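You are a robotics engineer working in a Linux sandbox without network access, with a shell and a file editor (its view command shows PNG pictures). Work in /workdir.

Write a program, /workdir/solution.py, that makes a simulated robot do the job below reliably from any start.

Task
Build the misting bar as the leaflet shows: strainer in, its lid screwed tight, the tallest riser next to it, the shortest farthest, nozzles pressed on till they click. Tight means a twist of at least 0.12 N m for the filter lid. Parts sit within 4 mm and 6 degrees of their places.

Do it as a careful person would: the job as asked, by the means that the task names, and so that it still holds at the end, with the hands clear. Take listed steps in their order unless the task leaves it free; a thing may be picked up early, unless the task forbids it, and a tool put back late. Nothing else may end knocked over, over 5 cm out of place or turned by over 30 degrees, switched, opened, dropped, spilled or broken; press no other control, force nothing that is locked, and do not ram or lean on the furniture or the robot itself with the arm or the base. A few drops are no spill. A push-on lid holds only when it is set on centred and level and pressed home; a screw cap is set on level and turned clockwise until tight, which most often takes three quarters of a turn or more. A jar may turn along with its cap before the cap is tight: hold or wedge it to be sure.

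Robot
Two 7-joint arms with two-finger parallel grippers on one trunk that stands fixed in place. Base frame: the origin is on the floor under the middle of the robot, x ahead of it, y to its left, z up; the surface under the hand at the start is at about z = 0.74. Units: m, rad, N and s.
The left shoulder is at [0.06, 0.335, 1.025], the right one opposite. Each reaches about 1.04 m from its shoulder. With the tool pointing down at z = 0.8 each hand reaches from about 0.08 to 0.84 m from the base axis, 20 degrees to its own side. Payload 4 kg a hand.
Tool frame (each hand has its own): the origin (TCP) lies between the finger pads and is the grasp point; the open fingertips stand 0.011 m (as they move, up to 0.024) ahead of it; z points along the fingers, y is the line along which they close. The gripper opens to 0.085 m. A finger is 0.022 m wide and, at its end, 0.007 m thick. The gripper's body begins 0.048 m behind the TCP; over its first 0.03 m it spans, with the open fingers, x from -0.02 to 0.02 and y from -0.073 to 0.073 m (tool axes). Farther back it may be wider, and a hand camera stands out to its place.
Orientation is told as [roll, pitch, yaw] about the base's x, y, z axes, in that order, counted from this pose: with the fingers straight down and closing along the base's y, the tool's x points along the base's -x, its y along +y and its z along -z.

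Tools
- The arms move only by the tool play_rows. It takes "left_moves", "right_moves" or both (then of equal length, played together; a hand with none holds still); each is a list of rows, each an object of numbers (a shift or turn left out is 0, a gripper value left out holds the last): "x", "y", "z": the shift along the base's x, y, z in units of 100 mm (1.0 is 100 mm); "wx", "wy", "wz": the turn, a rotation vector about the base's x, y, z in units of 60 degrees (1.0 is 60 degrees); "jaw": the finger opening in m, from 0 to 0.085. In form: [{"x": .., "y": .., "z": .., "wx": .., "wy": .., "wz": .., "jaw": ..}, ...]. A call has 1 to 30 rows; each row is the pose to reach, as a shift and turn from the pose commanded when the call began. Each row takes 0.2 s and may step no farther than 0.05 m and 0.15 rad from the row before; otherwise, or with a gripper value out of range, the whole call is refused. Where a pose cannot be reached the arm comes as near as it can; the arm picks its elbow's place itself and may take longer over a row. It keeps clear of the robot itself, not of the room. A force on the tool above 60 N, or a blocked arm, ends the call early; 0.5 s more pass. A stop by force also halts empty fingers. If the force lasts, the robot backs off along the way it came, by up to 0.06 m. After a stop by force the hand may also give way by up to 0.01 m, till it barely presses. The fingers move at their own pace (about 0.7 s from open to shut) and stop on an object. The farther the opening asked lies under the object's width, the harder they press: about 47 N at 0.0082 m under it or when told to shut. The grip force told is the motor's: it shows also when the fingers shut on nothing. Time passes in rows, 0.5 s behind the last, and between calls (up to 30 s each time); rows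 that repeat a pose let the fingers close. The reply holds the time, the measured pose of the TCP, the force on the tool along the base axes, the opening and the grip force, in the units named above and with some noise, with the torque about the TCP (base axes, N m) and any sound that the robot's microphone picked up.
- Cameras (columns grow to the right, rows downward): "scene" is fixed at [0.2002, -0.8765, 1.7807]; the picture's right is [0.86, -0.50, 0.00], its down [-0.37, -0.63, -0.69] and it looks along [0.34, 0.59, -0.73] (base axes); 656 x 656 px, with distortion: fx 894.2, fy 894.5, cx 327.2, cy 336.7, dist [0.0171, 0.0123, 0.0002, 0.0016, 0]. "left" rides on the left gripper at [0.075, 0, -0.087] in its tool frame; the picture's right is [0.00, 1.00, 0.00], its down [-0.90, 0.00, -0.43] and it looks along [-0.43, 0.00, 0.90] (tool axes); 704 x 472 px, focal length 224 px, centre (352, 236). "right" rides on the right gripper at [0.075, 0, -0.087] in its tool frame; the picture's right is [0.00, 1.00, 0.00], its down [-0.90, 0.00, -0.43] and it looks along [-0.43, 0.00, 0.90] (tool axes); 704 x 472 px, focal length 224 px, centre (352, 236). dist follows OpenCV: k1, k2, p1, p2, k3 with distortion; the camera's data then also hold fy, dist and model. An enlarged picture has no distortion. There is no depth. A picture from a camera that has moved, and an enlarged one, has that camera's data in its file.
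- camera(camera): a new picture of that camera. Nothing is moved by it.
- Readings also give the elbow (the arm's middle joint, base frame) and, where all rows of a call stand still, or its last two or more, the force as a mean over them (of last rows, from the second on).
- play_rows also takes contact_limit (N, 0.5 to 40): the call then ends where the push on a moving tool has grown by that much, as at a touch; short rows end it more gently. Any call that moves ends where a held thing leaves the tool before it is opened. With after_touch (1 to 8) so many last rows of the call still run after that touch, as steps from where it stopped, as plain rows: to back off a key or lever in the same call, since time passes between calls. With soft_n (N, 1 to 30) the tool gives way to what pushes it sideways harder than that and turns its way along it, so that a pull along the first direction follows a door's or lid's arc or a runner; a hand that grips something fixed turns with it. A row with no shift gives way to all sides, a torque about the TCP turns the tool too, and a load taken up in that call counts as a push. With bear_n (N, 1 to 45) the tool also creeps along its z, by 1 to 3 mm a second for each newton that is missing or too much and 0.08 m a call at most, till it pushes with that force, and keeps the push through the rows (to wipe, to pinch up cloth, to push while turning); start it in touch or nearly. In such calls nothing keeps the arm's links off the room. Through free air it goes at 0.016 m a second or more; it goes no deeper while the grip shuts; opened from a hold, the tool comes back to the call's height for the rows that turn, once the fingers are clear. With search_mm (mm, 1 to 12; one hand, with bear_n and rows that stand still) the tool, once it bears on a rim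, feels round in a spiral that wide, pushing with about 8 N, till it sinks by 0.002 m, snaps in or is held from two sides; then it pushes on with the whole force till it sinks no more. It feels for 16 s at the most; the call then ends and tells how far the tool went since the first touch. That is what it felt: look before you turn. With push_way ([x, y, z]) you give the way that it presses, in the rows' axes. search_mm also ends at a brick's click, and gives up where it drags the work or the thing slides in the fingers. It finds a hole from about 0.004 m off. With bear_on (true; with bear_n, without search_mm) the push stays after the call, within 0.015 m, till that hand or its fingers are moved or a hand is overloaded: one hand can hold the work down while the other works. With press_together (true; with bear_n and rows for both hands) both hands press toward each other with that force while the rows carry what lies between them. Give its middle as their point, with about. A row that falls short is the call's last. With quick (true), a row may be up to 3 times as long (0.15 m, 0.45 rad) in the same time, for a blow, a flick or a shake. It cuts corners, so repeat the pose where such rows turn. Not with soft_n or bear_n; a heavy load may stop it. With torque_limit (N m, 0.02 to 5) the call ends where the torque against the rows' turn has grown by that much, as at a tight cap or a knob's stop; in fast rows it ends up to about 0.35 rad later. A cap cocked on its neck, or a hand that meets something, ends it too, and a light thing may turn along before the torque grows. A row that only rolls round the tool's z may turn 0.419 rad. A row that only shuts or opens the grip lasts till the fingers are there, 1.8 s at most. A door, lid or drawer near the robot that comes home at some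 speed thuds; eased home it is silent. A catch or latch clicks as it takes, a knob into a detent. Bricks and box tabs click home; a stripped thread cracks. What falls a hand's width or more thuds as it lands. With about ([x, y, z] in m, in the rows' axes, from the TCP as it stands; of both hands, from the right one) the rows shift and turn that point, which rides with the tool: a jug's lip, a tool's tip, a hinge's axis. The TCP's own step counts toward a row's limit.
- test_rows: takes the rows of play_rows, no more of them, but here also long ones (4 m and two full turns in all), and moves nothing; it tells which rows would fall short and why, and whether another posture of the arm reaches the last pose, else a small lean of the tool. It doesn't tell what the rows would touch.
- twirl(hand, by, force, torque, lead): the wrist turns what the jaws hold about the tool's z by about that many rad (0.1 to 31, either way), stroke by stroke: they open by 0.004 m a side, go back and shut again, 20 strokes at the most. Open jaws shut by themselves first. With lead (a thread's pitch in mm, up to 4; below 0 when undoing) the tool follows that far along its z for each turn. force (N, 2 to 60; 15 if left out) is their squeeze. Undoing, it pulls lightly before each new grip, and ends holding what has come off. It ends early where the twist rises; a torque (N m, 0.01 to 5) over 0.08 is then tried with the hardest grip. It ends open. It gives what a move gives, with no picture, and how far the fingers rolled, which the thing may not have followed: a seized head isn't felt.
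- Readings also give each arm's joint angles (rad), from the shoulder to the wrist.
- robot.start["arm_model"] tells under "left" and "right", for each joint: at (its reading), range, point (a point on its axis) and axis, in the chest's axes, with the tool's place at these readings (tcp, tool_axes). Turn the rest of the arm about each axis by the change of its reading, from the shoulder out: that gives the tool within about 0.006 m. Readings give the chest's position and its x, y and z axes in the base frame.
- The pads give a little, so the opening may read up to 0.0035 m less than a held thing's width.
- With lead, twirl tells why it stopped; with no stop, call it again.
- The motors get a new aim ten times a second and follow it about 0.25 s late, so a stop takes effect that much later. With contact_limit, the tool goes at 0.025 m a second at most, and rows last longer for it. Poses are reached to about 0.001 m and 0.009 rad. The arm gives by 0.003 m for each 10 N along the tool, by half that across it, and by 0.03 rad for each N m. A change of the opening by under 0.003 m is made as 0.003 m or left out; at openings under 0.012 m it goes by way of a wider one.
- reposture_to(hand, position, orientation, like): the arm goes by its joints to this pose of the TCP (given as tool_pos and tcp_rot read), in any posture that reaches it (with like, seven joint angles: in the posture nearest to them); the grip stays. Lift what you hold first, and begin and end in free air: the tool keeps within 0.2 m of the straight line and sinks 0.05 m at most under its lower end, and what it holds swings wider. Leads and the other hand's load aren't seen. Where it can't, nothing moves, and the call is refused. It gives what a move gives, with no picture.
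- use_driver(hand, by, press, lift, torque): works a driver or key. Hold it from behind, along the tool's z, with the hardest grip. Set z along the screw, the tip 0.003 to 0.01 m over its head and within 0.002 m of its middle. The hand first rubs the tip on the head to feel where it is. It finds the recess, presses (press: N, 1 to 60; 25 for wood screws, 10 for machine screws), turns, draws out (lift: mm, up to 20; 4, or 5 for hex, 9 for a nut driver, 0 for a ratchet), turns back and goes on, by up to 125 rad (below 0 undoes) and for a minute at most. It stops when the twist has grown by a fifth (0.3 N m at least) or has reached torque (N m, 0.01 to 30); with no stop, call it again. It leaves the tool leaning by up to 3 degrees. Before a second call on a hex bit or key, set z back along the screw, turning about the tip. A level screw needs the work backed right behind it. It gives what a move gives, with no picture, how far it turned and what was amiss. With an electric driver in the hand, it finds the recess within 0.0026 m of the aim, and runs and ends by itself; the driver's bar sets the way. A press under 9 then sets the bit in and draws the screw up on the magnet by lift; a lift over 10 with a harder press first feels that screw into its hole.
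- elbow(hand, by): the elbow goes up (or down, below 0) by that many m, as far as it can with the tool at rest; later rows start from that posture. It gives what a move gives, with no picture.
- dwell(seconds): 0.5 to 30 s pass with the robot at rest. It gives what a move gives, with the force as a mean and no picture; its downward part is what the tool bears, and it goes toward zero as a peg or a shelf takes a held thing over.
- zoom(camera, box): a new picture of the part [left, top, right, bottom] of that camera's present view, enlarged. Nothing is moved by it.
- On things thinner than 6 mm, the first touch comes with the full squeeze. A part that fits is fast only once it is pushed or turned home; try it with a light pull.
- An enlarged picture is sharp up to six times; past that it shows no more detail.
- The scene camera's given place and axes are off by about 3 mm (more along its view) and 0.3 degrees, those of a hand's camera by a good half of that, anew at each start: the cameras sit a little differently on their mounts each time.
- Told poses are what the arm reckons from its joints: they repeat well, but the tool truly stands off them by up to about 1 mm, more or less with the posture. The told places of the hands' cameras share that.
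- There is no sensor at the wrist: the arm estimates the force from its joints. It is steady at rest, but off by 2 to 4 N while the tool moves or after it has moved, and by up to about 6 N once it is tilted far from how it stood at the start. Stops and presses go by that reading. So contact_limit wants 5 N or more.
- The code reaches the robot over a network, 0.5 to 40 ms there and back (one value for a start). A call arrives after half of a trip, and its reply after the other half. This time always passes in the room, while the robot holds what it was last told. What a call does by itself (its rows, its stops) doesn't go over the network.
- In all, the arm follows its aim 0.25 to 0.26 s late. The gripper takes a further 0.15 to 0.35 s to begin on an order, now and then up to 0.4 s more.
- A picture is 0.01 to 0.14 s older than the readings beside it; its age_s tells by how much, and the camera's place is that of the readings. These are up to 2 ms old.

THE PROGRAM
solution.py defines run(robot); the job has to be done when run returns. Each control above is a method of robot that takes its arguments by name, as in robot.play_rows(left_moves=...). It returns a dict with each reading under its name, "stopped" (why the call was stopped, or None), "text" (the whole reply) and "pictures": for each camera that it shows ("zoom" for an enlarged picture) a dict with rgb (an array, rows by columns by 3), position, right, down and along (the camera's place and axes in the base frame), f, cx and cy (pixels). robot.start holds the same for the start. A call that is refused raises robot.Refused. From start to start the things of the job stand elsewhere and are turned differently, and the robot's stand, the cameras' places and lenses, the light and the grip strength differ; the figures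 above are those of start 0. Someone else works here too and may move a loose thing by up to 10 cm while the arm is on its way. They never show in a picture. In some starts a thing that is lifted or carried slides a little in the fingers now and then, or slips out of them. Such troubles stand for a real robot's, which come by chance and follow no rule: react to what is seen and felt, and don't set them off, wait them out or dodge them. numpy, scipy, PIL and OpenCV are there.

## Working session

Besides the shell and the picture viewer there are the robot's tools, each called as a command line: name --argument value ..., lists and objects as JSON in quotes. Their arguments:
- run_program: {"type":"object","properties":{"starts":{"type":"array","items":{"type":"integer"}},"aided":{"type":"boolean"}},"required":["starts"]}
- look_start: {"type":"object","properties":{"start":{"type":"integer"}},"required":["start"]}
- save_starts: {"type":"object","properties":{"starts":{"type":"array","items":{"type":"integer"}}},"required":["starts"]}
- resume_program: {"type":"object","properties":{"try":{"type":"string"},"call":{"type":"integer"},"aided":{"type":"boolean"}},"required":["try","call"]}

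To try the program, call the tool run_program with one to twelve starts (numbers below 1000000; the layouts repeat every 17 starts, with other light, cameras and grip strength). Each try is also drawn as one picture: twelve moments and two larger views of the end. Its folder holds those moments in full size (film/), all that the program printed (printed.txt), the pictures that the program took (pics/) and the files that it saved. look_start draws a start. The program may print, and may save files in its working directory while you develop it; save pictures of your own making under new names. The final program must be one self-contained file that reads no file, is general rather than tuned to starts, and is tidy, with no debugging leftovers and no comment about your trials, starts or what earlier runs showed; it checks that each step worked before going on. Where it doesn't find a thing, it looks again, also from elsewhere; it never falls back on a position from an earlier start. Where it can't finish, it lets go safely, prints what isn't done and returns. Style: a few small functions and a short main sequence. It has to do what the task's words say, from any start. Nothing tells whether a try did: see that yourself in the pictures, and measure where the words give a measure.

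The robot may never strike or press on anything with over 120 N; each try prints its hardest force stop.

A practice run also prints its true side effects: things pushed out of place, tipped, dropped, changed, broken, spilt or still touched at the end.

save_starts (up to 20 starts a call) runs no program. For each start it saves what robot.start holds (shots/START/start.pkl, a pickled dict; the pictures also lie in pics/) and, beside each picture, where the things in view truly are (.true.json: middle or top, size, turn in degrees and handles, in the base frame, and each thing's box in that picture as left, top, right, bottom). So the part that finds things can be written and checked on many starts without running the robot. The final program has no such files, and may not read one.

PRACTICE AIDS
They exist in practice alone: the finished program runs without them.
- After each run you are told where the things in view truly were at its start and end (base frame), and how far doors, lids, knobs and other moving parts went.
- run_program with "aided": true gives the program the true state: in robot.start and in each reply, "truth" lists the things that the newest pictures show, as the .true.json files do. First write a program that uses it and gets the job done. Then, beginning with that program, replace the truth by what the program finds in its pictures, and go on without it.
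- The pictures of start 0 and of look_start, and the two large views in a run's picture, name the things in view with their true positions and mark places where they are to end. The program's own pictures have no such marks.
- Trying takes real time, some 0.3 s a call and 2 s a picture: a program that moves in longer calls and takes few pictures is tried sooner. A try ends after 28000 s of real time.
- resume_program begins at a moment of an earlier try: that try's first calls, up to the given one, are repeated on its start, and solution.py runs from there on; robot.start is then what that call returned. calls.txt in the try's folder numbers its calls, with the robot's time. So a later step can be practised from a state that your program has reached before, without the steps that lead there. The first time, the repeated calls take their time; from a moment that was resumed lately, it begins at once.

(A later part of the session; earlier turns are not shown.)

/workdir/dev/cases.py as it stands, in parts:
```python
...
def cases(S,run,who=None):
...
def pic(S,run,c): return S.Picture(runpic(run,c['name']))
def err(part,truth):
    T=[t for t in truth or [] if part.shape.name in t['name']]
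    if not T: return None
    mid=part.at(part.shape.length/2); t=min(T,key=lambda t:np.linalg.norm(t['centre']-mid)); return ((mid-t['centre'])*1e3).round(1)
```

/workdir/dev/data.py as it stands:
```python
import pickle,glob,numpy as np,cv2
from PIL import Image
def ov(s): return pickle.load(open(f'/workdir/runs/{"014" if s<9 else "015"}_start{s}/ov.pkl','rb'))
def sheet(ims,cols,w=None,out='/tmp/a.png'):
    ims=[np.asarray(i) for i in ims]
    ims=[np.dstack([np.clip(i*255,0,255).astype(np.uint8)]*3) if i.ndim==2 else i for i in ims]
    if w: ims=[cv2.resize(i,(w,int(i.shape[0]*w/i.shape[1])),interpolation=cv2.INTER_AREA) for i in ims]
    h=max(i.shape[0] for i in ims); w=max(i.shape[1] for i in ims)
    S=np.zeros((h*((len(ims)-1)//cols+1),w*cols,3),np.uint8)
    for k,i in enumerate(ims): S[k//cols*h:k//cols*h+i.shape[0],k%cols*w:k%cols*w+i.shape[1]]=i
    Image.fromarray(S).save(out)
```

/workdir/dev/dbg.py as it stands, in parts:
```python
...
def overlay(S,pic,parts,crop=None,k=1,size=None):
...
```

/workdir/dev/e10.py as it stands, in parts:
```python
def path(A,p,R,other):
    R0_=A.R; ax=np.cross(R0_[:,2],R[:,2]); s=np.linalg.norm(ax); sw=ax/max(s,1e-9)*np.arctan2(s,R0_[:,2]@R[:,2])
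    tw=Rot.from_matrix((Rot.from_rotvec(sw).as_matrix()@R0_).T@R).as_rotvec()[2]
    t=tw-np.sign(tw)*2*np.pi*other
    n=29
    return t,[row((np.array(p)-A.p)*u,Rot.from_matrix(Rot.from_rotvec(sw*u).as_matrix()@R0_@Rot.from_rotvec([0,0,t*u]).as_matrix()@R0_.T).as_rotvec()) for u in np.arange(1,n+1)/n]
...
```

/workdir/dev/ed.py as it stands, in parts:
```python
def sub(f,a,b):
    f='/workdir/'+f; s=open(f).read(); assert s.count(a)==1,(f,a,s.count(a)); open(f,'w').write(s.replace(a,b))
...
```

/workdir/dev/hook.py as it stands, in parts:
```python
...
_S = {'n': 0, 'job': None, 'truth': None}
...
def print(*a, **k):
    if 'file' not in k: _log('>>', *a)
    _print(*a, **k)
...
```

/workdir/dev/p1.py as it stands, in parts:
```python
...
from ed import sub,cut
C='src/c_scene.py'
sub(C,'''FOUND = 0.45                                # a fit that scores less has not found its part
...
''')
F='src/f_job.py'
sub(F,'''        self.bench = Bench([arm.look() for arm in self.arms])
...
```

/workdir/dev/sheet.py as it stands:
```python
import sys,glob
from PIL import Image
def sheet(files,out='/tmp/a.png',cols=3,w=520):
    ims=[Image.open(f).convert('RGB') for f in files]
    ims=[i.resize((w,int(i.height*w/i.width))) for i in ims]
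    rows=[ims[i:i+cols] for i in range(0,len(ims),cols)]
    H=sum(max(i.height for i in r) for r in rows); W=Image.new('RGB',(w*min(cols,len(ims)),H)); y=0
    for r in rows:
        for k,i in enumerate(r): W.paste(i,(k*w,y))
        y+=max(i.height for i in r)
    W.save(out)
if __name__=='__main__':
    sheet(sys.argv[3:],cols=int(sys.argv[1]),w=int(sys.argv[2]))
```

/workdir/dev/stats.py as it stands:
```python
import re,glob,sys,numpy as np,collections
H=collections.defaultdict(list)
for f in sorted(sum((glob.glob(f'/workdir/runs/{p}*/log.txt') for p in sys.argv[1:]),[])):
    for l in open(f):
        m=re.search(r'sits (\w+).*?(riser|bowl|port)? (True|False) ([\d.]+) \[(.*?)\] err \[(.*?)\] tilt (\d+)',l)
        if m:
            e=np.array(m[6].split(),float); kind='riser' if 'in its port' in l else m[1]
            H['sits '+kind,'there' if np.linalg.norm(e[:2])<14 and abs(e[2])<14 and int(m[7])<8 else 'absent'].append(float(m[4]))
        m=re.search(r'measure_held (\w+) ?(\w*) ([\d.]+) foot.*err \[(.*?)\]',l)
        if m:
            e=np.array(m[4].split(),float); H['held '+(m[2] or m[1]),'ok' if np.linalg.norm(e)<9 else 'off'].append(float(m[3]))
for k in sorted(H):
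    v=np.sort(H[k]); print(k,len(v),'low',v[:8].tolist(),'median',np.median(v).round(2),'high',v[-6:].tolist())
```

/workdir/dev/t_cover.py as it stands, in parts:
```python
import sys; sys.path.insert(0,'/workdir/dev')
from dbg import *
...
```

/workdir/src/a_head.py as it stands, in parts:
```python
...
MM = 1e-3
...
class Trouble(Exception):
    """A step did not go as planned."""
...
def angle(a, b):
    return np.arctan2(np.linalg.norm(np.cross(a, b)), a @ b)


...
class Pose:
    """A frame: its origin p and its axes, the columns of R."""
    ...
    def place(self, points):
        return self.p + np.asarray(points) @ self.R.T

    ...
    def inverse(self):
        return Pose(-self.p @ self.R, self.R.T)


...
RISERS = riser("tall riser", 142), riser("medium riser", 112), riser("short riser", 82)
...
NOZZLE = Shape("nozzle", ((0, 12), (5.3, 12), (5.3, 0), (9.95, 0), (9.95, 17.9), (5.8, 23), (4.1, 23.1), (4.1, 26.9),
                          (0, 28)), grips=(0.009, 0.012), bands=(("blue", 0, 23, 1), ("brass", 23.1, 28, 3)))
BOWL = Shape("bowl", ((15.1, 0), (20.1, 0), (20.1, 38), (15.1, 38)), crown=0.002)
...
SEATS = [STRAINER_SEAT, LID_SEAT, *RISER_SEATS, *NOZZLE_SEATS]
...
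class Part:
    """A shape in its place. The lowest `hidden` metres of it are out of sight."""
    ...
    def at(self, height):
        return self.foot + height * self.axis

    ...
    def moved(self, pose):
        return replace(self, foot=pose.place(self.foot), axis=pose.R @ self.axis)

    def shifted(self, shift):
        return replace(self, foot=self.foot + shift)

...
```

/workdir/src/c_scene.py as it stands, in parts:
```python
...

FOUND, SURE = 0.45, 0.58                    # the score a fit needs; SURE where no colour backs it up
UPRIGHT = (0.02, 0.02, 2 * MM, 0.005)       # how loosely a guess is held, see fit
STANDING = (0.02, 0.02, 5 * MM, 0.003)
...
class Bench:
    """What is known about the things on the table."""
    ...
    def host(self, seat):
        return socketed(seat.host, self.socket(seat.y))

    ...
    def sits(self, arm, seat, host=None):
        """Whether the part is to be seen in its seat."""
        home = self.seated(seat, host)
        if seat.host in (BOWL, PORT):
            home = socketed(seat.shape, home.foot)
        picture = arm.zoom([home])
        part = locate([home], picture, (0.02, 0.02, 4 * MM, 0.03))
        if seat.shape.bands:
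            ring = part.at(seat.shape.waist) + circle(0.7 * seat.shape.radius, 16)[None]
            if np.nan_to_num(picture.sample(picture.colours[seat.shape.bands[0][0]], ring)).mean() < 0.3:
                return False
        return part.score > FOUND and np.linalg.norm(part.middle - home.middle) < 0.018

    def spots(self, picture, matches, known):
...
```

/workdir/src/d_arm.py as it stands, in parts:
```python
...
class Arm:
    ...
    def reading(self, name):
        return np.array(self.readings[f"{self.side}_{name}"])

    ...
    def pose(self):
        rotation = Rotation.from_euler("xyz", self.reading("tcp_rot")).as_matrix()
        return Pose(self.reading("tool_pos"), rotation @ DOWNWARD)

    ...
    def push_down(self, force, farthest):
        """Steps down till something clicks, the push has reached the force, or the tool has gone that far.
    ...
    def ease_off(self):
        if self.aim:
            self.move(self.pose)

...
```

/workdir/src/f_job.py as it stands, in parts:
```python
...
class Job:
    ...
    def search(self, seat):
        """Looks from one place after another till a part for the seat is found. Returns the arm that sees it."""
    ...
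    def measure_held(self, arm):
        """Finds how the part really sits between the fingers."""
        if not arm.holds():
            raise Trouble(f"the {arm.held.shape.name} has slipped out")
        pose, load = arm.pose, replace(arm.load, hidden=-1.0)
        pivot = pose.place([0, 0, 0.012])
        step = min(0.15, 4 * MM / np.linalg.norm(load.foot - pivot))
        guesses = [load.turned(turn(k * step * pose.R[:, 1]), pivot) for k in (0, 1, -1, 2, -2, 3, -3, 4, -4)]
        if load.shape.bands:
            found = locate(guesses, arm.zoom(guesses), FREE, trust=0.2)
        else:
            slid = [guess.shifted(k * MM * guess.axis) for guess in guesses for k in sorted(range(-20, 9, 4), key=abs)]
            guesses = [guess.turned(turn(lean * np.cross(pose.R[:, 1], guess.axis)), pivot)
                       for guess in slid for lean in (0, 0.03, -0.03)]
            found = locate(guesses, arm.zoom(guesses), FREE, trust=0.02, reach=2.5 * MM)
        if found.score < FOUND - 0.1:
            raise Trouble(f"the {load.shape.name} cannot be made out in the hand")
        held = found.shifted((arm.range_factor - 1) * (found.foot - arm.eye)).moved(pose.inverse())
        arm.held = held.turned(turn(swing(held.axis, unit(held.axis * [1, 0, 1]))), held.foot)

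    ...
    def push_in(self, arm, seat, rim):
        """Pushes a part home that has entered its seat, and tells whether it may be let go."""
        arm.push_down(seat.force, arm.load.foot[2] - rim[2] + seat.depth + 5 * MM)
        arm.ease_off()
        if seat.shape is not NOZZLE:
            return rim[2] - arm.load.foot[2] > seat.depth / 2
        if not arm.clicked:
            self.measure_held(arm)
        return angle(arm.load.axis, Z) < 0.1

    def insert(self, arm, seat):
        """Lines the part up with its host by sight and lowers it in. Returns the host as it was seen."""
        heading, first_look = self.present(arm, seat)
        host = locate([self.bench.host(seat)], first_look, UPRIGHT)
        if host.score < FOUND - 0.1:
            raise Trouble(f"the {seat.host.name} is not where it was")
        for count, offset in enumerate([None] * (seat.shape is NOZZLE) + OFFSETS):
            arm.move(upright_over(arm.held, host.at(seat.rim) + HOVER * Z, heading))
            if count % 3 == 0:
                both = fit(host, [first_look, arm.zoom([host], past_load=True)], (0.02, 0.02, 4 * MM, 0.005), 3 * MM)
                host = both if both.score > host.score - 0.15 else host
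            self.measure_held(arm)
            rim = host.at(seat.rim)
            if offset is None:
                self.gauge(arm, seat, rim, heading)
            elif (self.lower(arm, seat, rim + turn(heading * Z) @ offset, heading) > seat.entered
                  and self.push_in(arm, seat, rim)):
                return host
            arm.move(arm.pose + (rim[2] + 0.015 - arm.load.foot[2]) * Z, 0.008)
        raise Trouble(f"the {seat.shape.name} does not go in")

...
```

```bash
cd /workdir && cat dev/build.sh dev/lg.sh dev/ed.py && cat dev/hook.py | head -120 && cat dev/res.py && ls runs | tail -12
```

```text
cd /workdir; cat src/*.py > solution.py; if [ -n "$1" ]; then cat dev/hook.py >> solution.py; [ -f "dev/$1.py" ] && cat dev/$1.py >> solution.py; fi; python3 -m pyflakes solution.py 2>/dev/null | head; python3 -c "import ast;ast.parse(open('solution.py').read())"; wc -l solution.py
# usage: lg.sh run from to  -> condensed log
awk -v a=$2 -v b=$3 '{t=substr($0,2,6)+0; if (t>=a && t<=b) print}' /workdir/runs/$1/log.txt | grep -v "find_standing\|\] search" | sed 's/  */ /g; s/\[ /[/g; s/ \]/]/g' | cut -c1-${4:-190}
def sub(f,a,b):
    f='/workdir/'+f; s=open(f).read(); assert s.count(a)==1,(f,a,s.count(a)); open(f,'w').write(s.replace(a,b))
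def cut(F,a,b,new):
    F='/workdir/'+F; s=open(F).read(); i=s.index(a); j=s.index(b,i) if b else len(s); open(F,'w').write(s[:i]+new+s[j:])


# ======== dev hooks
import time as _t, traceback as _tb, sys as _sys
from PIL import Image as _I
np.set_printoptions(precision=1, suppress=True, linewidth=220)
_S = {'n': 0, 'job': None, 'truth': None}
_LOG = open('log.txt', 'w'); _CASES = []
def _log(*a):
    j = _S['job']; print(f"[{j.left.readings['clock'] if j and hasattr(j,'left') else 0:6.1f}]", *a, file=_LOG, flush=True)
def _mm(v): return (np.asarray(v) * 1e3).round(1)
def _ov(part, pics, tag):
    ims = []
    for p in pics:
        im = p.rgb.astype(np.uint8).copy(); u = p.project(outline(part, p)[0])
        for a in u: cv2.circle(im, (int(a[0]), int(a[1])), 1, (255, 255, 0), -1)
        u = p.project(part.surface(part.hidden)); c = (u.min(0) + u.max(0)) / 2; h = int(np.clip((u.max(0) - u.min(0)).max() * .75, 30, 400))
        ims.append(cv2.resize(cv2.getRectSubPix(im, (2 * h, 2 * h), (float(np.clip(c[0], 0, 703)), float(np.clip(c[1], 0, 471)))), (240, 240), interpolation=cv2.INTER_AREA))
    im = np.hstack(ims); _S['n'] += 1
    cv2.putText(im, f"{_S['n']} {tag} {part.score:.2f}", (2, 14), 0, .5, (255, 255, 255), 1, cv2.LINE_AA)
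    _I.fromarray(im).save(f"f{_S['n']:03d}_{tag}.jpg", quality=85)
def _vs(part):
    T = [t for t in _S['truth'] or [] if part.shape.name in t['name']]
    if not T: return ''
    mid = part.at(part.shape.length / 2); t = min(T, key=lambda t: np.linalg.norm(t['centre'] - mid))
    return f"err {_mm(mid - t['centre'])} tilt {t['tilt']}"
def _wrapfit(name):
    f = globals()[name]
    def g(a, pics, *r, **k):
        out = f(a, pics, *r, **k); pics = pics if isinstance(pics, list) else [pics]; _S['last'] = pics; who = _sys._getframe(1).f_code.co_name
        if name == 'locate': _CASES.append(dict(who=who, t=_S['job'].left.readings['clock'], guesses=[(x.shape.name, x.foot, x.axis, x.hidden) for x in a], r=r, k=k, pics=[(p.f, p.centre, p.eye) for p in pics], truth=_S['truth'], out=(out.foot, out.axis, out.score), n=_S['n'] + 1))
        n = 1
        while who in ('<genexpr>', 'likeliest'): n += 1; who = _sys._getframe(n).f_code.co_name
        if who == 'look_at_rod': who = 'rod'
        if who == 'sits':
            if out.score > _S.get('best', (Part(0, 0, 0, score=-1),))[0].score: _S['best'] = out, pics
        elif who not in ('locate', '<listcomp>', 'look_at') and (who not in ('find_standing', 'rod') or out.score > .5):
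            _ov(out, pics, who[:11]); _log(f"   fit#{_S['n']} {who} {out.shape.name} {out.score:.2f} foot {_mm(out.foot)} tilt {np.degrees(angle(out.axis, Z)):.1f}", _vs(out))
        return out
    globals()[name] = g
_wrapfit('locate'); _wrapfit('fit')
def _wrap(cls, name, show=None):
    f = getattr(cls, name)
    def g(self, *a, **k):
        if cls is Job: _S['job'] = self
        t0 = _t.process_time()
        if cls is Job and name not in ('go_high', 'measure_held', 'take', 'present', 'lower'): _log(name, *[getattr(x, 'name', getattr(x, 'side', '')) for x in a])
        out = f(self, *a, **k)
        try:
            if show: show(self, a, out)
        except Exception: _log('HOOK', _tb.format_exc()[-300:])
        return out
    setattr(cls, name, g)
def _st(arm): return f"{arm.side} p {_mm(arm.pose.p)} q {' '.join('%.2f' % v for v in arm.reading('joint angles'))} F {arm.reading('wrist_force')} gap {_mm(arm.reading('finger_gap'))} gf {arm.reading('grasp_force')} elb {_mm(arm.reading('elbow')).round()}"
for _n in ('install', 'tighten', 'set_down', 'press', 'search', 'inspect', 'look_round'): _wrap(Job, _n)
_wrap(Job, 'take', lambda s, a, o: _log('  took', _st(a[0]), 'opening', _mm(a[1].opening), 'tool tilt %.0f' % np.degrees(angle(a[1].pose.R[:, 2], -Z)), 'beta %.0f' % np.degrees(np.arctan2(a[1].pose.R[:, 0] @ a[1].part.axis, -a[1].pose.R[:, 2] @ a[1].part.axis))))
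_wrap(Job, 'present', lambda s, a, o: _log('  presented heading %.0f' % np.degrees(o[0]), _st(a[0])))
_wrap(Bench, 'sits', lambda s, a, o: (_log('  sits', a[1].name, o, '%.2f' % _S['best'][0].score, _mm(_S['best'][0].foot), _vs(_S['best'][0])), _ov(*_S['best'], 'sits'), _S.pop('best')))
def _looked(s, a, o): _ov(o, _S['last'], 'look_at'); _log(f"   fit#{_S['n']} look_at {o.shape.name} {o.score:.2f} foot {_mm(o.foot)} tilt {np.degrees(angle(o.axis, Z)):.1f}", _vs(o))
_wrap(Bench, 'look_at', _looked)
def _followed(s, a, o):
    e = s.reading('elbow')
    if e[1] > .52 or e[2] < 1.05 or e[1] < -.72: _log('  elbow', _st(s))
_wrap(Arm, 'act', _followed)
_wrap(Arm, 'feel', lambda s, a, o: _sys._getframe(2).f_code.co_name != 'lower' and _log('  feel short', _mm(o), 'lat', _mm(s.pose.p - a[0].p)[:2], 'F', s.reading('wrist_force'), 'stop' if s.readings['stopped'] else ''))
_pd = Arm.push_down
def _push(s, f, far):
    _S['curve'] = []; z = s.pose.p[2]; _pd(s, f, far)
    if f > 4: _log('  pushed', _mm(s.pose.p), 'F', s.reading('wrist_force'), 'from', s.unloaded, 'click', s.clicked, ' '.join('%.1f/%.0f' % ((z - a) * 1e3, b - s.unloaded) for a, b in _S['curve']))
Arm.push_down = _push
_wrap(Arm, 'play', lambda s, a, o: _S.setdefault('curve', []).append((s.pose.p[2], s.reading('wrist_force')[2])))
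_wrap(Job, 'lower', lambda s, a, o: _log('  lowered depth', _mm(o), 'lat', _mm(a[0].load.foot - a[2])[:2], 'F', a[0].reading('wrist_force'), 'k %.3f' % a[0].range_factor))
def _acted(s, a, o):
    r = s.readings
    if a[0] == 'elbow': return _log('  lifted elbow', _st(s))
    if a[0] != 'play_rows' or (o and 'as much as was asked' not in o) or r.pop('heard', None): _log('  act', a[0], o, _st(s), r.get('fingers rolled') if a[0] == 'twirl' else '', str(r['text'].split('heard')[1][:30]) if 'heard' in r['text'] else '')
_wrap(Arm, 'act', _acted)
def _tested(s, a, o):
    if not o: _log('  unreachable', s.side, _mm(a[0][-1].p), _S.get('text', '')[-150:])
_wrap(Arm, 'can_follow', _tested)
class _R:
    def __init__(s, r): s.r = r; s.Refused = r.Refused; s.start = r.start
    def __getattr__(s, n):
        def g(**k):
            o = getattr(s.r, n)(**k)
            if n in ('camera', 'zoom') and o.get('truth'): _S['truth'] = o['truth']
            if n == 'test_rows': _S['text'] = o['text']
            return o
        return g
_print = print
def print(*a, **k):
    if 'file' not in k: _log('>>', *a)
    _print(*a, **k)
_run = run
def run(robot):
    try: _run(_R(robot))
    except Exception: _log(_tb.format_exc()); raise
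    finally:
        import pickle; pickle.dump(_CASES, open('cases.pkl', 'wb'))
    _log('cpu', _t.process_time())
_lr = Job.look_round
def _resumed(self):
    _lr(self)
    self.begun, self.fast, self.bench.filled = set(_DONE), set(_DONE), set(_DONE)
    self.tries[[s for s in SEATS if s not in _DONE][0]] = 1
Job.look_round = _resumed
039_start11
039_start15
039_start2
039_start8
040_start8
041_start11
042_start35
042_start36
042_start43
042_start44
042_start45
042_start48
```

```bash
cd /workdir && sh dev/lg.sh 042_start48 335 420 200 | head -90
```

```text
[335.1] lowered depth 22.6 lat [0.5 -0.1] F [-1.5 -1. 8.] k 1.000
[337.2] pushed [628.4 -2.4 890.4] F [-4. -2.5 15.5] from 2.3 click False 0.0/8 0.1/11 0.1/13
[340.9] sits medium riser in its port True 0.77 [630.2 -1. 789.] err [-0.3 0.9 -0.] tilt 0
[340.9] install short riser in its port
[346.6] fit#60 look_at nozzle 0.71 foot [785.7 -202.5 749.9] tilt 90.0 err [0.6 0.4 -1.1] tilt 87
[346.6] fit#61 look_at nozzle 0.69 foot [567.4 -191.8 761.9] tilt 90.0 err [0.4 0.5 -0.1] tilt 90
[346.6] fit#62 look_at nozzle 0.79 foot [720.6 -293.8 759.] tilt 125.7 err [0.2 0.6 -0.2] tilt 125
[354.1] fit#63 look_again short riser 0.75 foot [570.9 -166. 755.8] tilt 0.1 err [-0.1 1. -0.2] tilt 0
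[357.9] feel short 0.5 lat [-0.3 0.4] F [-0.8 1. 2.6] 
[360.9] took right p [571.4 -165.7 862.8] q 0.39 0.70 0.14 1.45 -0.10 0.99 0.14 F [0.5 0. 1.2] gap 9.5 gf 36.2 elb [315. -231. 1345.] opening 30.9 tool tilt 0 beta -0
[362.7] fit#64 measure_held short riser 0.53 foot [565.4 -123.1 842.] tilt 13.3 err [-6.9 -0.4 21.9] tilt 10
[362.7] presented heading 40 right p [580.1 -109.4 917.4] q 0.43 0.70 0.06 1.26 -0.04 1.17 0.32 F [0.7 0.4 -0.1] gap 10.1 gf 36.9 elb [309. -222. 1346.]
[362.7] fit#65 insert port 0.87 foot [630.5 -65.8 789.4] tilt 0.0 
[365.3] fit#66 insert port 0.62 foot [630.5 -65.8 789.] tilt 0.0 
[365.3] fit#67 measure_held short riser 0.45 foot [630.4 -66.1 848.1] tilt 1.2 err [-11.2 -3.5 20.1] tilt 9
[373.6] lowered depth 28.8 lat [-0.2 -0.] F [2.9 2.4 2.9] k 1.000
[373.6] pushed [631.2 -63.3 862.3] F [2.9 2.4 2.9] from 2.4 click False 
[377.1] sits short riser in its port True 0.45 [640.6 -58.5 793.5] err [-20.8 -1.9 55.5] tilt 58
[377.1] install nozzle on the tall riser
[382.2] fit#69 look_at nozzle 0.71 foot [785.5 -202.4 749.9] tilt 90.0 err [0.5 0.5 -1.1] tilt 87
[382.2] fit#70 look_at nozzle 0.69 foot [567.2 -191.8 761.9] tilt 90.0 err [0.2 0.6 -0.1] tilt 90
[382.2] fit#71 look_at nozzle 0.80 foot [720.6 -293.8 759.] tilt 125.7 err [0.2 0.7 -0.2] tilt 125
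[390.1] fit#72 look_at nozzle 0.77 foot [567.6 -192.8 761.9] tilt 90.0 err [0.6 -0.5 -0.1] tilt 90
[394.1] feel short 0.3 lat [0.2 -0.3] F [1.1 -0.1 1.5] 
[397.2] took right p [570.4 -204.4 815.5] q 0.51 0.79 0.46 1.55 -0.41 0.90 -1.27 F [1.5 1.4 1.] gap 20.3 gf 36.4 elb [324. -188. 1320.] opening 35.8 tool tilt 0 beta 90
[408.3] act reposture_to None right p [663. -226.6 885.1] q 0.41 1.16 0.20 2.25 -0.24 -1.77 -0.24 F [0.5 -0.9 3.3] gap 20.3 gf 36.7 elb [417. -181. 1190.] 
[411.1] fit#73 measure_held nozzle 0.84 foot [675.8 -59.2 965.6] tilt 0.4 err [-0.1 -0.2 0.6] tilt 0
[411.1] presented heading 60 right p [667.7 -73.7 978.1] q 0.30 1.00 0.51 1.84 0.92 -1.72 -0.54 F [0.5 -2.7 1.4] gap 20.3 gf 36.8 elb [401. -229. 1250.]
[411.1] fit#74 insert tall riser 0.77 foot [630.8 63.2 789.3] tilt 0.1 err [-0.3 -0.8 0.3] tilt 0
[413.0] fit#75 insert tall riser 0.78 foot [631.1 64. 788.9] tilt 0.2 err [-0.1 -0. -0.1] tilt 0
[413.0] fit#76 measure_held nozzle 0.84 foot [630.5 63.3 966.8] tilt 0.7 err [-0.6 -0.8 0.8] tilt 0
[418.9] lowered depth -0.4 lat [0.9 1.1] F [1.8 -3.4 7.8] k 1.000
```

```bash
cd /workdir && python3 dev/sheet.py 3 330 runs/042_start48/f064* runs/042_start48/f067* runs/042_start48/f068* ; sed -n 1,400p runs/042_start48/calls.txt | awk '{print}' | grep -n -E " 3(5[4-9]|6[0-6])\." | head -20; head -3 runs/042_start48/calls.txt; grep -h "lowered depth" runs/04[2]*/log.txt | awk '{print $0}' | head -0; python3 dev/stats.py 03 04 | head -40
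```

```text
206:206 354.1 s play_rows
207:207 354.1 s zoom
208:208 354.2 s test_rows
209:209 354.9 s play_rows
210:210 357.9 s play_rows
211:211 359.2 s play_rows
212:212 360.9 s play_rows
213:213 360.9 s test_rows
214:214 362.7 s play_rows
215:215 362.7 s zoom
216:216 364.1 s zoom
217:217 365.3 s play_rows
218:218 365.3 s zoom
219:219 365.5 s zoom
1 0.0 s camera
2 0.1 s camera
3 7.3 s reposture_to
('held lid', 'ok') 48 low [0.45, 0.5, 0.51, 0.53, 0.54, 0.55, 0.56, 0.56] median 0.64 high [0.72, 0.72, 0.72, 0.73, 0.73, 0.8]
('held nozzle', 'off') 2 low [0.24, 0.28] median 0.26 high [0.24, 0.28]
('held nozzle', 'ok') 234 low [0.74, 0.75, 0.76, 0.76, 0.76, 0.76, 0.77, 0.77] median 0.82 high [0.87, 0.87, 0.88, 0.88, 0.88, 0.88]
('held riser', 'off') 2 low [0.45, 0.53] median 0.49 high [0.45, 0.53]
('held riser', 'ok') 189 low [0.58, 0.59, 0.61, 0.62, 0.62, 0.62, 0.63, 0.63] median 0.76 high [0.82, 0.82, 0.82, 0.83, 0.83, 0.83]
('held strainer', 'ok') 40 low [0.65, 0.75, 0.76, 0.76, 0.76, 0.78, 0.78, 0.78] median 0.8 high [0.83, 0.83, 0.83, 0.84, 0.84, 0.85]
('sits lid', 'absent') 10 low [0.07, 0.07, 0.09, 0.1, 0.1, 0.15, 0.21, 0.21] median 0.12 high [0.1, 0.15, 0.21, 0.21, 0.23, 0.25]
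('sits lid', 'there') 53 low [0.42, 0.43, 0.43, 0.44, 0.45, 0.46, 0.46, 0.46] median 0.63 high [0.75, 0.75, 0.75, 0.77, 0.78, 0.8]
('sits nozzle', 'absent') 98 low [0.0, 0.0, 0.0, 0.0, 0.0, 0.0, 0.0, 0.0] median 0.14 high [0.25, 0.25, 0.26, 0.26, 0.29, 0.31]
('sits nozzle', 'there') 245 low [0.0, 0.0, 0.0, 0.0, 0.68, 0.69, 0.71, 0.71] median 0.77 high [0.82, 0.82, 0.83, 0.83, 0.84, 0.84]
('sits riser', 'absent') 31 low [0.17, 0.19, 0.19, 0.19, 0.19, 0.2, 0.23, 0.24] median 0.32 high [0.4, 0.4, 0.42, 0.42, 0.42, 0.45]
('sits riser', 'there') 309 low [0.0, 0.0, 0.0, 0.0, 0.0, 0.0, 0.0, 0.0] median 0.76 high [0.82, 0.82, 0.82, 0.82, 0.83, 0.84]
('sits strainer', 'absent') 43 low [0.26, 0.28, 0.29, 0.29, 0.29, 0.3, 0.3, 0.3] median 0.5 high [0.61, 0.62, 0.62, 0.63, 0.63, 0.63]
('sits strainer', 'there') 32 low [0.19, 0.23, 0.26, 0.28, 0.3, 0.34, 0.7, 0.71] median 0.76 high [0.8, 0.8, 0.81, 0.81, 0.81, 0.83]
```

View /tmp/a.png

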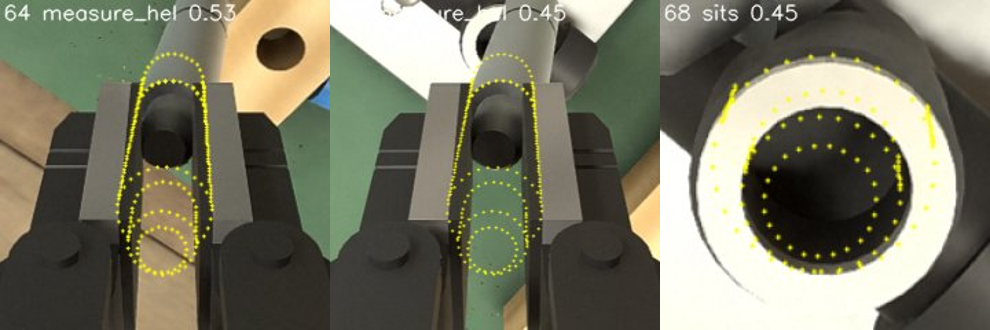

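```bash
cd /workdir && cat > dev/depths.py <<'E'
import glob,re,sys,collections
D=collections.defaultdict(list)
for p in sys.argv[1:]:
  for f in sorted(glob.glob(f'/workdir/runs/{p}*/log.txt')):
    seat=None;last=None
    for l in open(f):
        m=re.search(r'\] install (.*)',l)
        if m: seat=m.group(1).split(' in ')[0].split(' on ')[0].split()[-1]; last=None
        m=re.search(r'lowered depth (\S+) .*F \[\s*(\S+)\s+(\S+)\s+(\S+?)\s*\]',l)
        if m: last=(float(m.group(1)),float(m.group(4)))
        if '  sits' in l and last: D[seat].append(last); last=None
for k,v in D.items():
    d=sorted(x[0] for x in v); F=sorted(x[1] for x in v)
    print(k,len(v),'depth',d[:5],d[len(d)//2],d[-5:],'F',F[:5],F[len(F)//2],F[-3:])
E
python3 dev/depths.py 03 04
```

```text
riser 94 depth [19.1, 19.4, 20.1, 20.6, 20.8] 23.0 [25.6, 25.8, 25.8, 26.0, 28.8] F [1.2, 2.1, 2.2, 2.5, 2.9] 6.3 [8.6, 9.0, 9.4]
strainer 20 depth [29.8, 33.1, 33.2, 34.7, 35.6] 36.2 [36.7, 37.0, 37.0, 37.3, 37.5] F [2.5, 4.1, 4.5, 4.7, 5.4] 6.8 [8.6, 8.8, 9.3]
lid 20 depth [5.3, 5.4, 5.7, 5.8, 5.9] 6.4 [6.7, 6.7, 6.9, 7.0, 7.2] F [3.4, 3.8, 4.5, 5.0, 5.0] 5.9 [7.0, 7.7, 8.1]
nozzle 72 depth [3.6, 3.8, 3.8, 3.8, 4.0] 5.6 [7.1, 7.1, 7.2, 7.3, 7.4] F [-0.4, 0.1, 0.4, 0.5, 1.6] 6.0 [8.6, 8.6, 9.7]
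```

```bash
cd /workdir && grep -h "sits .*riser in its port" runs/03*/log.txt runs/04*/log.txt | sed 's/.*in its port //' | awk '$2>0.3 && $2<0.68 {print $1,$2,$NF}' | sort -k2 | tr '\n' ';'; echo
cat > /tmp/p.py <<'E'
import sys; sys.path.insert(0,'/workdir/dev')
from ed import *
sub('src/c_scene.py','''        return part.score > FOUND and np.linalg.norm(part.middle - home.middle) < 0.018
''','''        return part.score > (FAINT if seat.shape.bands else SURE) and np.linalg.norm(part.middle - home.middle) < 0.018
''')
sub('src/c_scene.py','''FOUND, SURE = 0.45, 0.58                    # the score a fit needs; SURE where no colour backs it up
''','''FAINT, FOUND, SURE = 0.35, 0.45, 0.58       # the score a fit needs, by how much else speaks for it
''')
sub('src/f_job.py','''        pivot = pose.place([0, 0, 0.012])
''','''        pivot = pose.place([0, 0, 0.012])
        if load.shape in RISERS and arm.reading("finger_gap") < 0.012:      # it has slid, and hangs by its thin end
            load = load.shifted((pivot - load.at(load.shape.length + 2 * MM)) @ load.axis * load.axis)
''')
sub('src/f_job.py','''        if found.score < FOUND - 0.1:
''','''        if found.score < (FAINT if load.shape.bands else FOUND):
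''')
sub('src/f_job.py','''        if host.score < FOUND - 0.1:
''','''        if host.score < FAINT:
''')
sub('src/f_job.py','''        arm.push_down(seat.force, arm.load.foot[2] - rim[2] + seat.depth + 5 * MM)
        arm.ease_off()
        if seat.shape is not NOZZLE:
            return rim[2] - arm.load.foot[2] > seat.depth / 2
''','''        arm.push_down(seat.force, arm.load.foot[2] - rim[2] + seat.depth + seat.slack)
        depth = rim[2] - arm.load.foot[2]
        arm.ease_off()
        if seat.shape is not NOZZLE:
            return seat.depth / 2 < depth < seat.depth + seat.slack - MM
''')
E
grep -n "seat.force\|Seat(" src/*.py
```

```text
False 0.32 0;False 0.33 0;False 0.33 58;False 0.34 58;False 0.36 60;False 0.38 58;False 0.38 60;False 0.39 60;False 0.39 60;False 0.39 60;False 0.40 0;False 0.40 60;False 0.42 0;False 0.42 60;False 0.42 60;True 0.45 58;True 0.52 0;True 0.62 0;True 0.65 0;
src/a_head.py:165:STRAINER_SEAT = Seat("strainer in the bowl", STRAINER, BOWL, BOWL_Y, BOWL.length, BOWL.length, 0)
src/a_head.py:166:LID_SEAT = Seat("lid on the bowl", LID, STRAINER, BOWL_Y, BOWL.length, 0.007, 0)
src/a_head.py:167:RISER_SEATS = [Seat(f"{r.name} in its port", r, PORT, y, PORT.length, PORT.length, 12) for r, y in zip(RISERS, PORT_YS)]
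src/a_head.py:168:NOZZLE_SEATS = [Seat(f"nozzle on the {r.name}", NOZZLE, r, y, r.length, 0.012, 28, 1.8 * MM)
src/f_job.py:212:        arm.push_down(seat.force, arm.load.foot[2] - rim[2] + seat.depth + 5 * MM)
```

```bash
cd /workdir && grep "sits .*riser in its port" runs/03*/log.txt runs/04*/log.txt | grep -E "(True 0\.(5|6)|False 0\.(3|4)).*tilt 0" | sed 's/  */ /g; s/runs.//; s/.log.txt//' | cut -c1-170
```

```text
030_start0:[ 55.2] sits tall riser in its port False 0.32 [616. -31.5 793.8] err [ 11.3 150.3 35.8] tilt 0
030_start1:[ 123.9] sits short riser in its port False 0.33 [ 670. -128.2 791.7] err [49.1 88.8 35.7] tilt 0
030_start15:[ 123.3] sits short riser in its port False 0.42 [ 631.3 -166. 788.4] err [57.2 51.8 36.4] tilt 0
030_start7:[ 57.8] sits tall riser in its port False 0.40 [623.8 49.3 794.6] err [25. 96.7 36.6] tilt 0
035_start5:[ 592.6] sits tall riser in its port True 0.52 [627.4 105.4 789. ] err [-2.5 -9.6 0. ] tilt 0
037_start11:[ 101.9] sits medium riser in its port True 0.62 [677. -50.8 795.1] err [-2.5 1.2 6.1] tilt 0
037_start16:[ 444.4] sits short riser in its port True 0.69 [ 678.9 -118. 788.3] err [-1.1 -1.1 -0.7] tilt 0
037_start16:[ 444.4] sits medium riser in its port True 0.69 [677.7 -53.8 790. ] err [-2.1 -2.2 1. ] tilt 0
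039_start11:[ 102.4] sits medium riser in its port True 0.65 [678.3 -51.1 793.2] err [-1.2 0.9 4.2] tilt 0
042_start36:[ 515.9] sits short riser in its port True 0.69 [680.3 -19.6 791.7] err [-0.7 -2.9 2.7] tilt 0
```

```bash
cd /workdir && python3 - <<'E'
s=open('/tmp/p.py').read()
i=s.index("sub('src/f_job.py','''        arm.push_down(seat.force")
s=s[:i]+'''
sub('src/f_job.py',"""seat.depth + 5 * MM)
        arm.ease_off()
        if seat.shape is not NOZZLE:
            return rim[2] - arm.load.foot[2] > seat.depth / 2
""","""seat.depth + 8 * MM)
        arm.ease_off()
        if seat.shape is not NOZZLE:
            return seat.depth / 2 < rim[2] - arm.load.foot[2] < seat.depth + 6 * MM
""")
sub('src/f_job.py','"""Pushes a part home that has entered its seat, and tells whether it may be let go."""','"""Pushes a part home that has entered its seat. Tells whether it has met the bottom and may be let go."""')
sub('src/a_head.py','BOWL.length, BOWL.length, 0)','BOWL.length, BOWL.length, 4)')
sub('src/a_head.py','BOWL.length, 0.007, 0)','BOWL.length, 0.007, 4)')
'''
exec(s)
E
awk 'length>120 {print FILENAME": "FNR}' src/*.py
cat > dev/r1.py <<'E'
# continue with the short riser in the hand
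_DONE = SEATS[:4]
def _go(robot):
    job = Job(robot); _S['job'] = job
    import pickle
    arm = job.right
    short = RISERS[2]
    arm.held = Part(short, np.array([0.5709, -0.166, 0.7558 + 0.035]), Z).moved(arm.pose.inverse())
    b = job.bench = Bench.__new__(Bench)
    b.__dict__.update(pickle.loads(_BENCH))
E
grep -n "look_round\|Bench(" runs/042_start48/log.txt | head -3
```

```text
1:[   0.0] look_round
```

```bash
cd /workdir && rm dev/r1.py; cat dev/dbg.py | head -50; cat dev/cases.py | head -40; ls runs/042_start48/pics | sed -n 1,6p
```

```text
import sys,pickle,glob,json,time,numpy as np,cv2
from PIL import Image
sys.path.insert(0,'/workdir/dev')
from data import ov,sheet
np.set_printoptions(precision=3,suppress=True,linewidth=200)
def load(upto='z'):
    import types
    m=types.ModuleType('sol'); sys.modules['sol']=m
    exec(compile(''.join(open(f).read() for f in sorted(glob.glob('/workdir/src/*.py')) if f.split('/')[-1][0]<=upto),'sol','exec'),m.__dict__)
    return m
def overlay(S,pic,parts,crop=None,k=1,size=None):
    im=pic.rgb.astype(np.uint8).copy()
    if k!=1: im=cv2.resize(im,None,fx=k,fy=k,interpolation=cv2.INTER_CUBIC)
    U=[]
    for p in parts:
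        u=pic.project(S.outline(p,pic)[0])*k; U.append(u)
        for a in u: cv2.circle(im,(int(a[0]),int(a[1])),1,(255,255,0),-1)
    if crop:
        u=np.vstack(U); c=(u.min(0)+u.max(0))/2; h=(u.max(0)-u.min(0)).max()/2*crop
        im=cv2.getRectSubPix(im,(int(2*h),int(2*h)),(float(c[0]),float(c[1])))
    if size: im=cv2.resize(im,(size,int(size*im.shape[0]/im.shape[1])),interpolation=cv2.INTER_AREA)
    return im
def label(im,t): cv2.putText(im,t,(2,12),0,.42,(255,255,255),1,cv2.LINE_AA); return im
def runpic(run,name):
    d=json.load(open(f'/workdir/runs/{run}/pics/{name}.json')); d['rgb']=np.array(Image.open(f'/workdir/runs/{run}/pics/{name}.png').convert('RGB')); return d
import sys; sys.path.insert(0,'/workdir/dev')
from dbg import *
def cases(S,run,who=None):
    C=pickle.load(open(f'/workdir/runs/{run}/cases.pkl','rb'))
    idx={}
    for f in glob.glob(f'/workdir/runs/{run}/pics/*.json'):
        if f.endswith('true.json'): continue
        d=json.load(open(f))
        if 'f' in d: idx[(round(d['f'],2),round(d['cx'],1),round(d['cy'],1),*np.round(d['position'],4))]=f.split('/')[-1][:-5]
    sh={s.name:s for s in (*S.RISERS,S.STRAINER,S.LID,S.NOZZLE,S.BOWL,S.PORT)}
    for c in C:
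        if who and not who(c): continue
        f,ce,eye=c['pics'][-1]; k=(round(f,2),round(ce[0],1),round(ce[1],1),*np.round(eye,4))
        if k not in idx: continue
        c['name']=idx[k]; c['G']=[S.Part(sh[n],a,b,h) for n,a,b,h in c['guesses']]
        yield c
def pic(S,run,c): return S.Picture(runpic(run,c['name']))
def err(part,truth):
    T=[t for t in truth or [] if part.shape.name in t['name']]
    if not T: return None
    mid=part.at(part.shape.length/2); t=min(T,key=lambda t:np.linalg.norm(t['centre']-mid)); return ((mid-t['centre'])*1e3).round(1)
000_left.json
000_left.png
000_right.json
000_right.png
000_scene.json
000_scene.png
```

```bash
cd /workdir && cat > dev/t_stub.py <<'E'
import sys; sys.path.insert(0,'/workdir/dev')
from cases import *
S=load(); run='042_start48'
for c in cases(S,run,lambda c:c['n']==64):
    P=pic(S,run,c)
    class A(S.Arm):
        def __init__(s): pass
        def holds(s): return True
        def reading(s,n): return 0.0101
        def zoom(s,g): return P
        pose=None
    right,down,along=P.axes
    Rt=np.array([[0,1,0],[-0.90,0,-0.43],[-0.43,0,0.90]]); Rt=Rt/np.linalg.norm(Rt,axis=1,keepdims=True)
    R=P.axes.T@Rt
    a=A(); a.pose=S.Pose(np.array([.5801,-.1094,.9174]),R); a.mount=a.pose.inverse()@S.Pose(P.eye,P.axes.T); a.range_factor=1
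    a.held=c['G'][0].moved(a.pose.inverse())
    loc=S.locate
    def L(*x,**k):
        o=loc(*x,**k); print(o.score,err(o,c['truth']),np.degrees(S.angle(o.axis,S.Z))); Image.fromarray(overlay(S,P,[o])).save('/tmp/a.png'); return o
    S.locate=L
    S.Job.measure_held(None,a)
    S.Job.measure_held(None,a)
E
python3 dev/t_stub.py
```

```text
0.39329153174178755 [-5.3  0.9 -4. ] 9.854238560019143Traceback (most recent call last):
  File "/workdir/dev/t_stub.py", line 21, in <module>
    S.Job.measure_held(None,a)
    ~~~~~~~~~~~~~~~~~~^^^^^^^^
  File "sol", line 1250, in measure_held
sol.Trouble: the short riser cannot be made out in the hand
```

View /tmp/a.png

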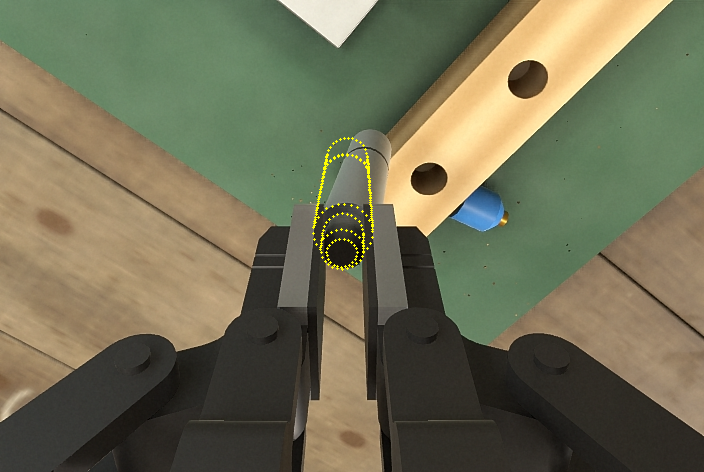

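```bash
cd /workdir && python3 - <<'E'
import sys; sys.path.insert(0,'/workdir/dev')
from ed import *
sub('src/f_job.py','''        if load.shape in RISERS and arm.reading("finger_gap") < 0.012:      # it has slid, and hangs by its thin end
            load = load.shifted((pivot - load.at(load.shape.length + 2 * MM)) @ load.axis * load.axis)
''','''        if load.shape in RISERS and arm.reading("finger_gap") < 0.012:
            arm.held = load.shifted((pivot - load.at(load.shape.length)) @ load.axis * load.axis).moved(pose.inverse())
            raise Trouble(f"the {load.shape.name} has slid and hangs by its thin end")
''')
E
awk 'length>120 {print FILENAME": "FNR}' src/*.py
cp -r src keep/src_043; sh dev/build.sh
```

```text
1452 solution.py
```

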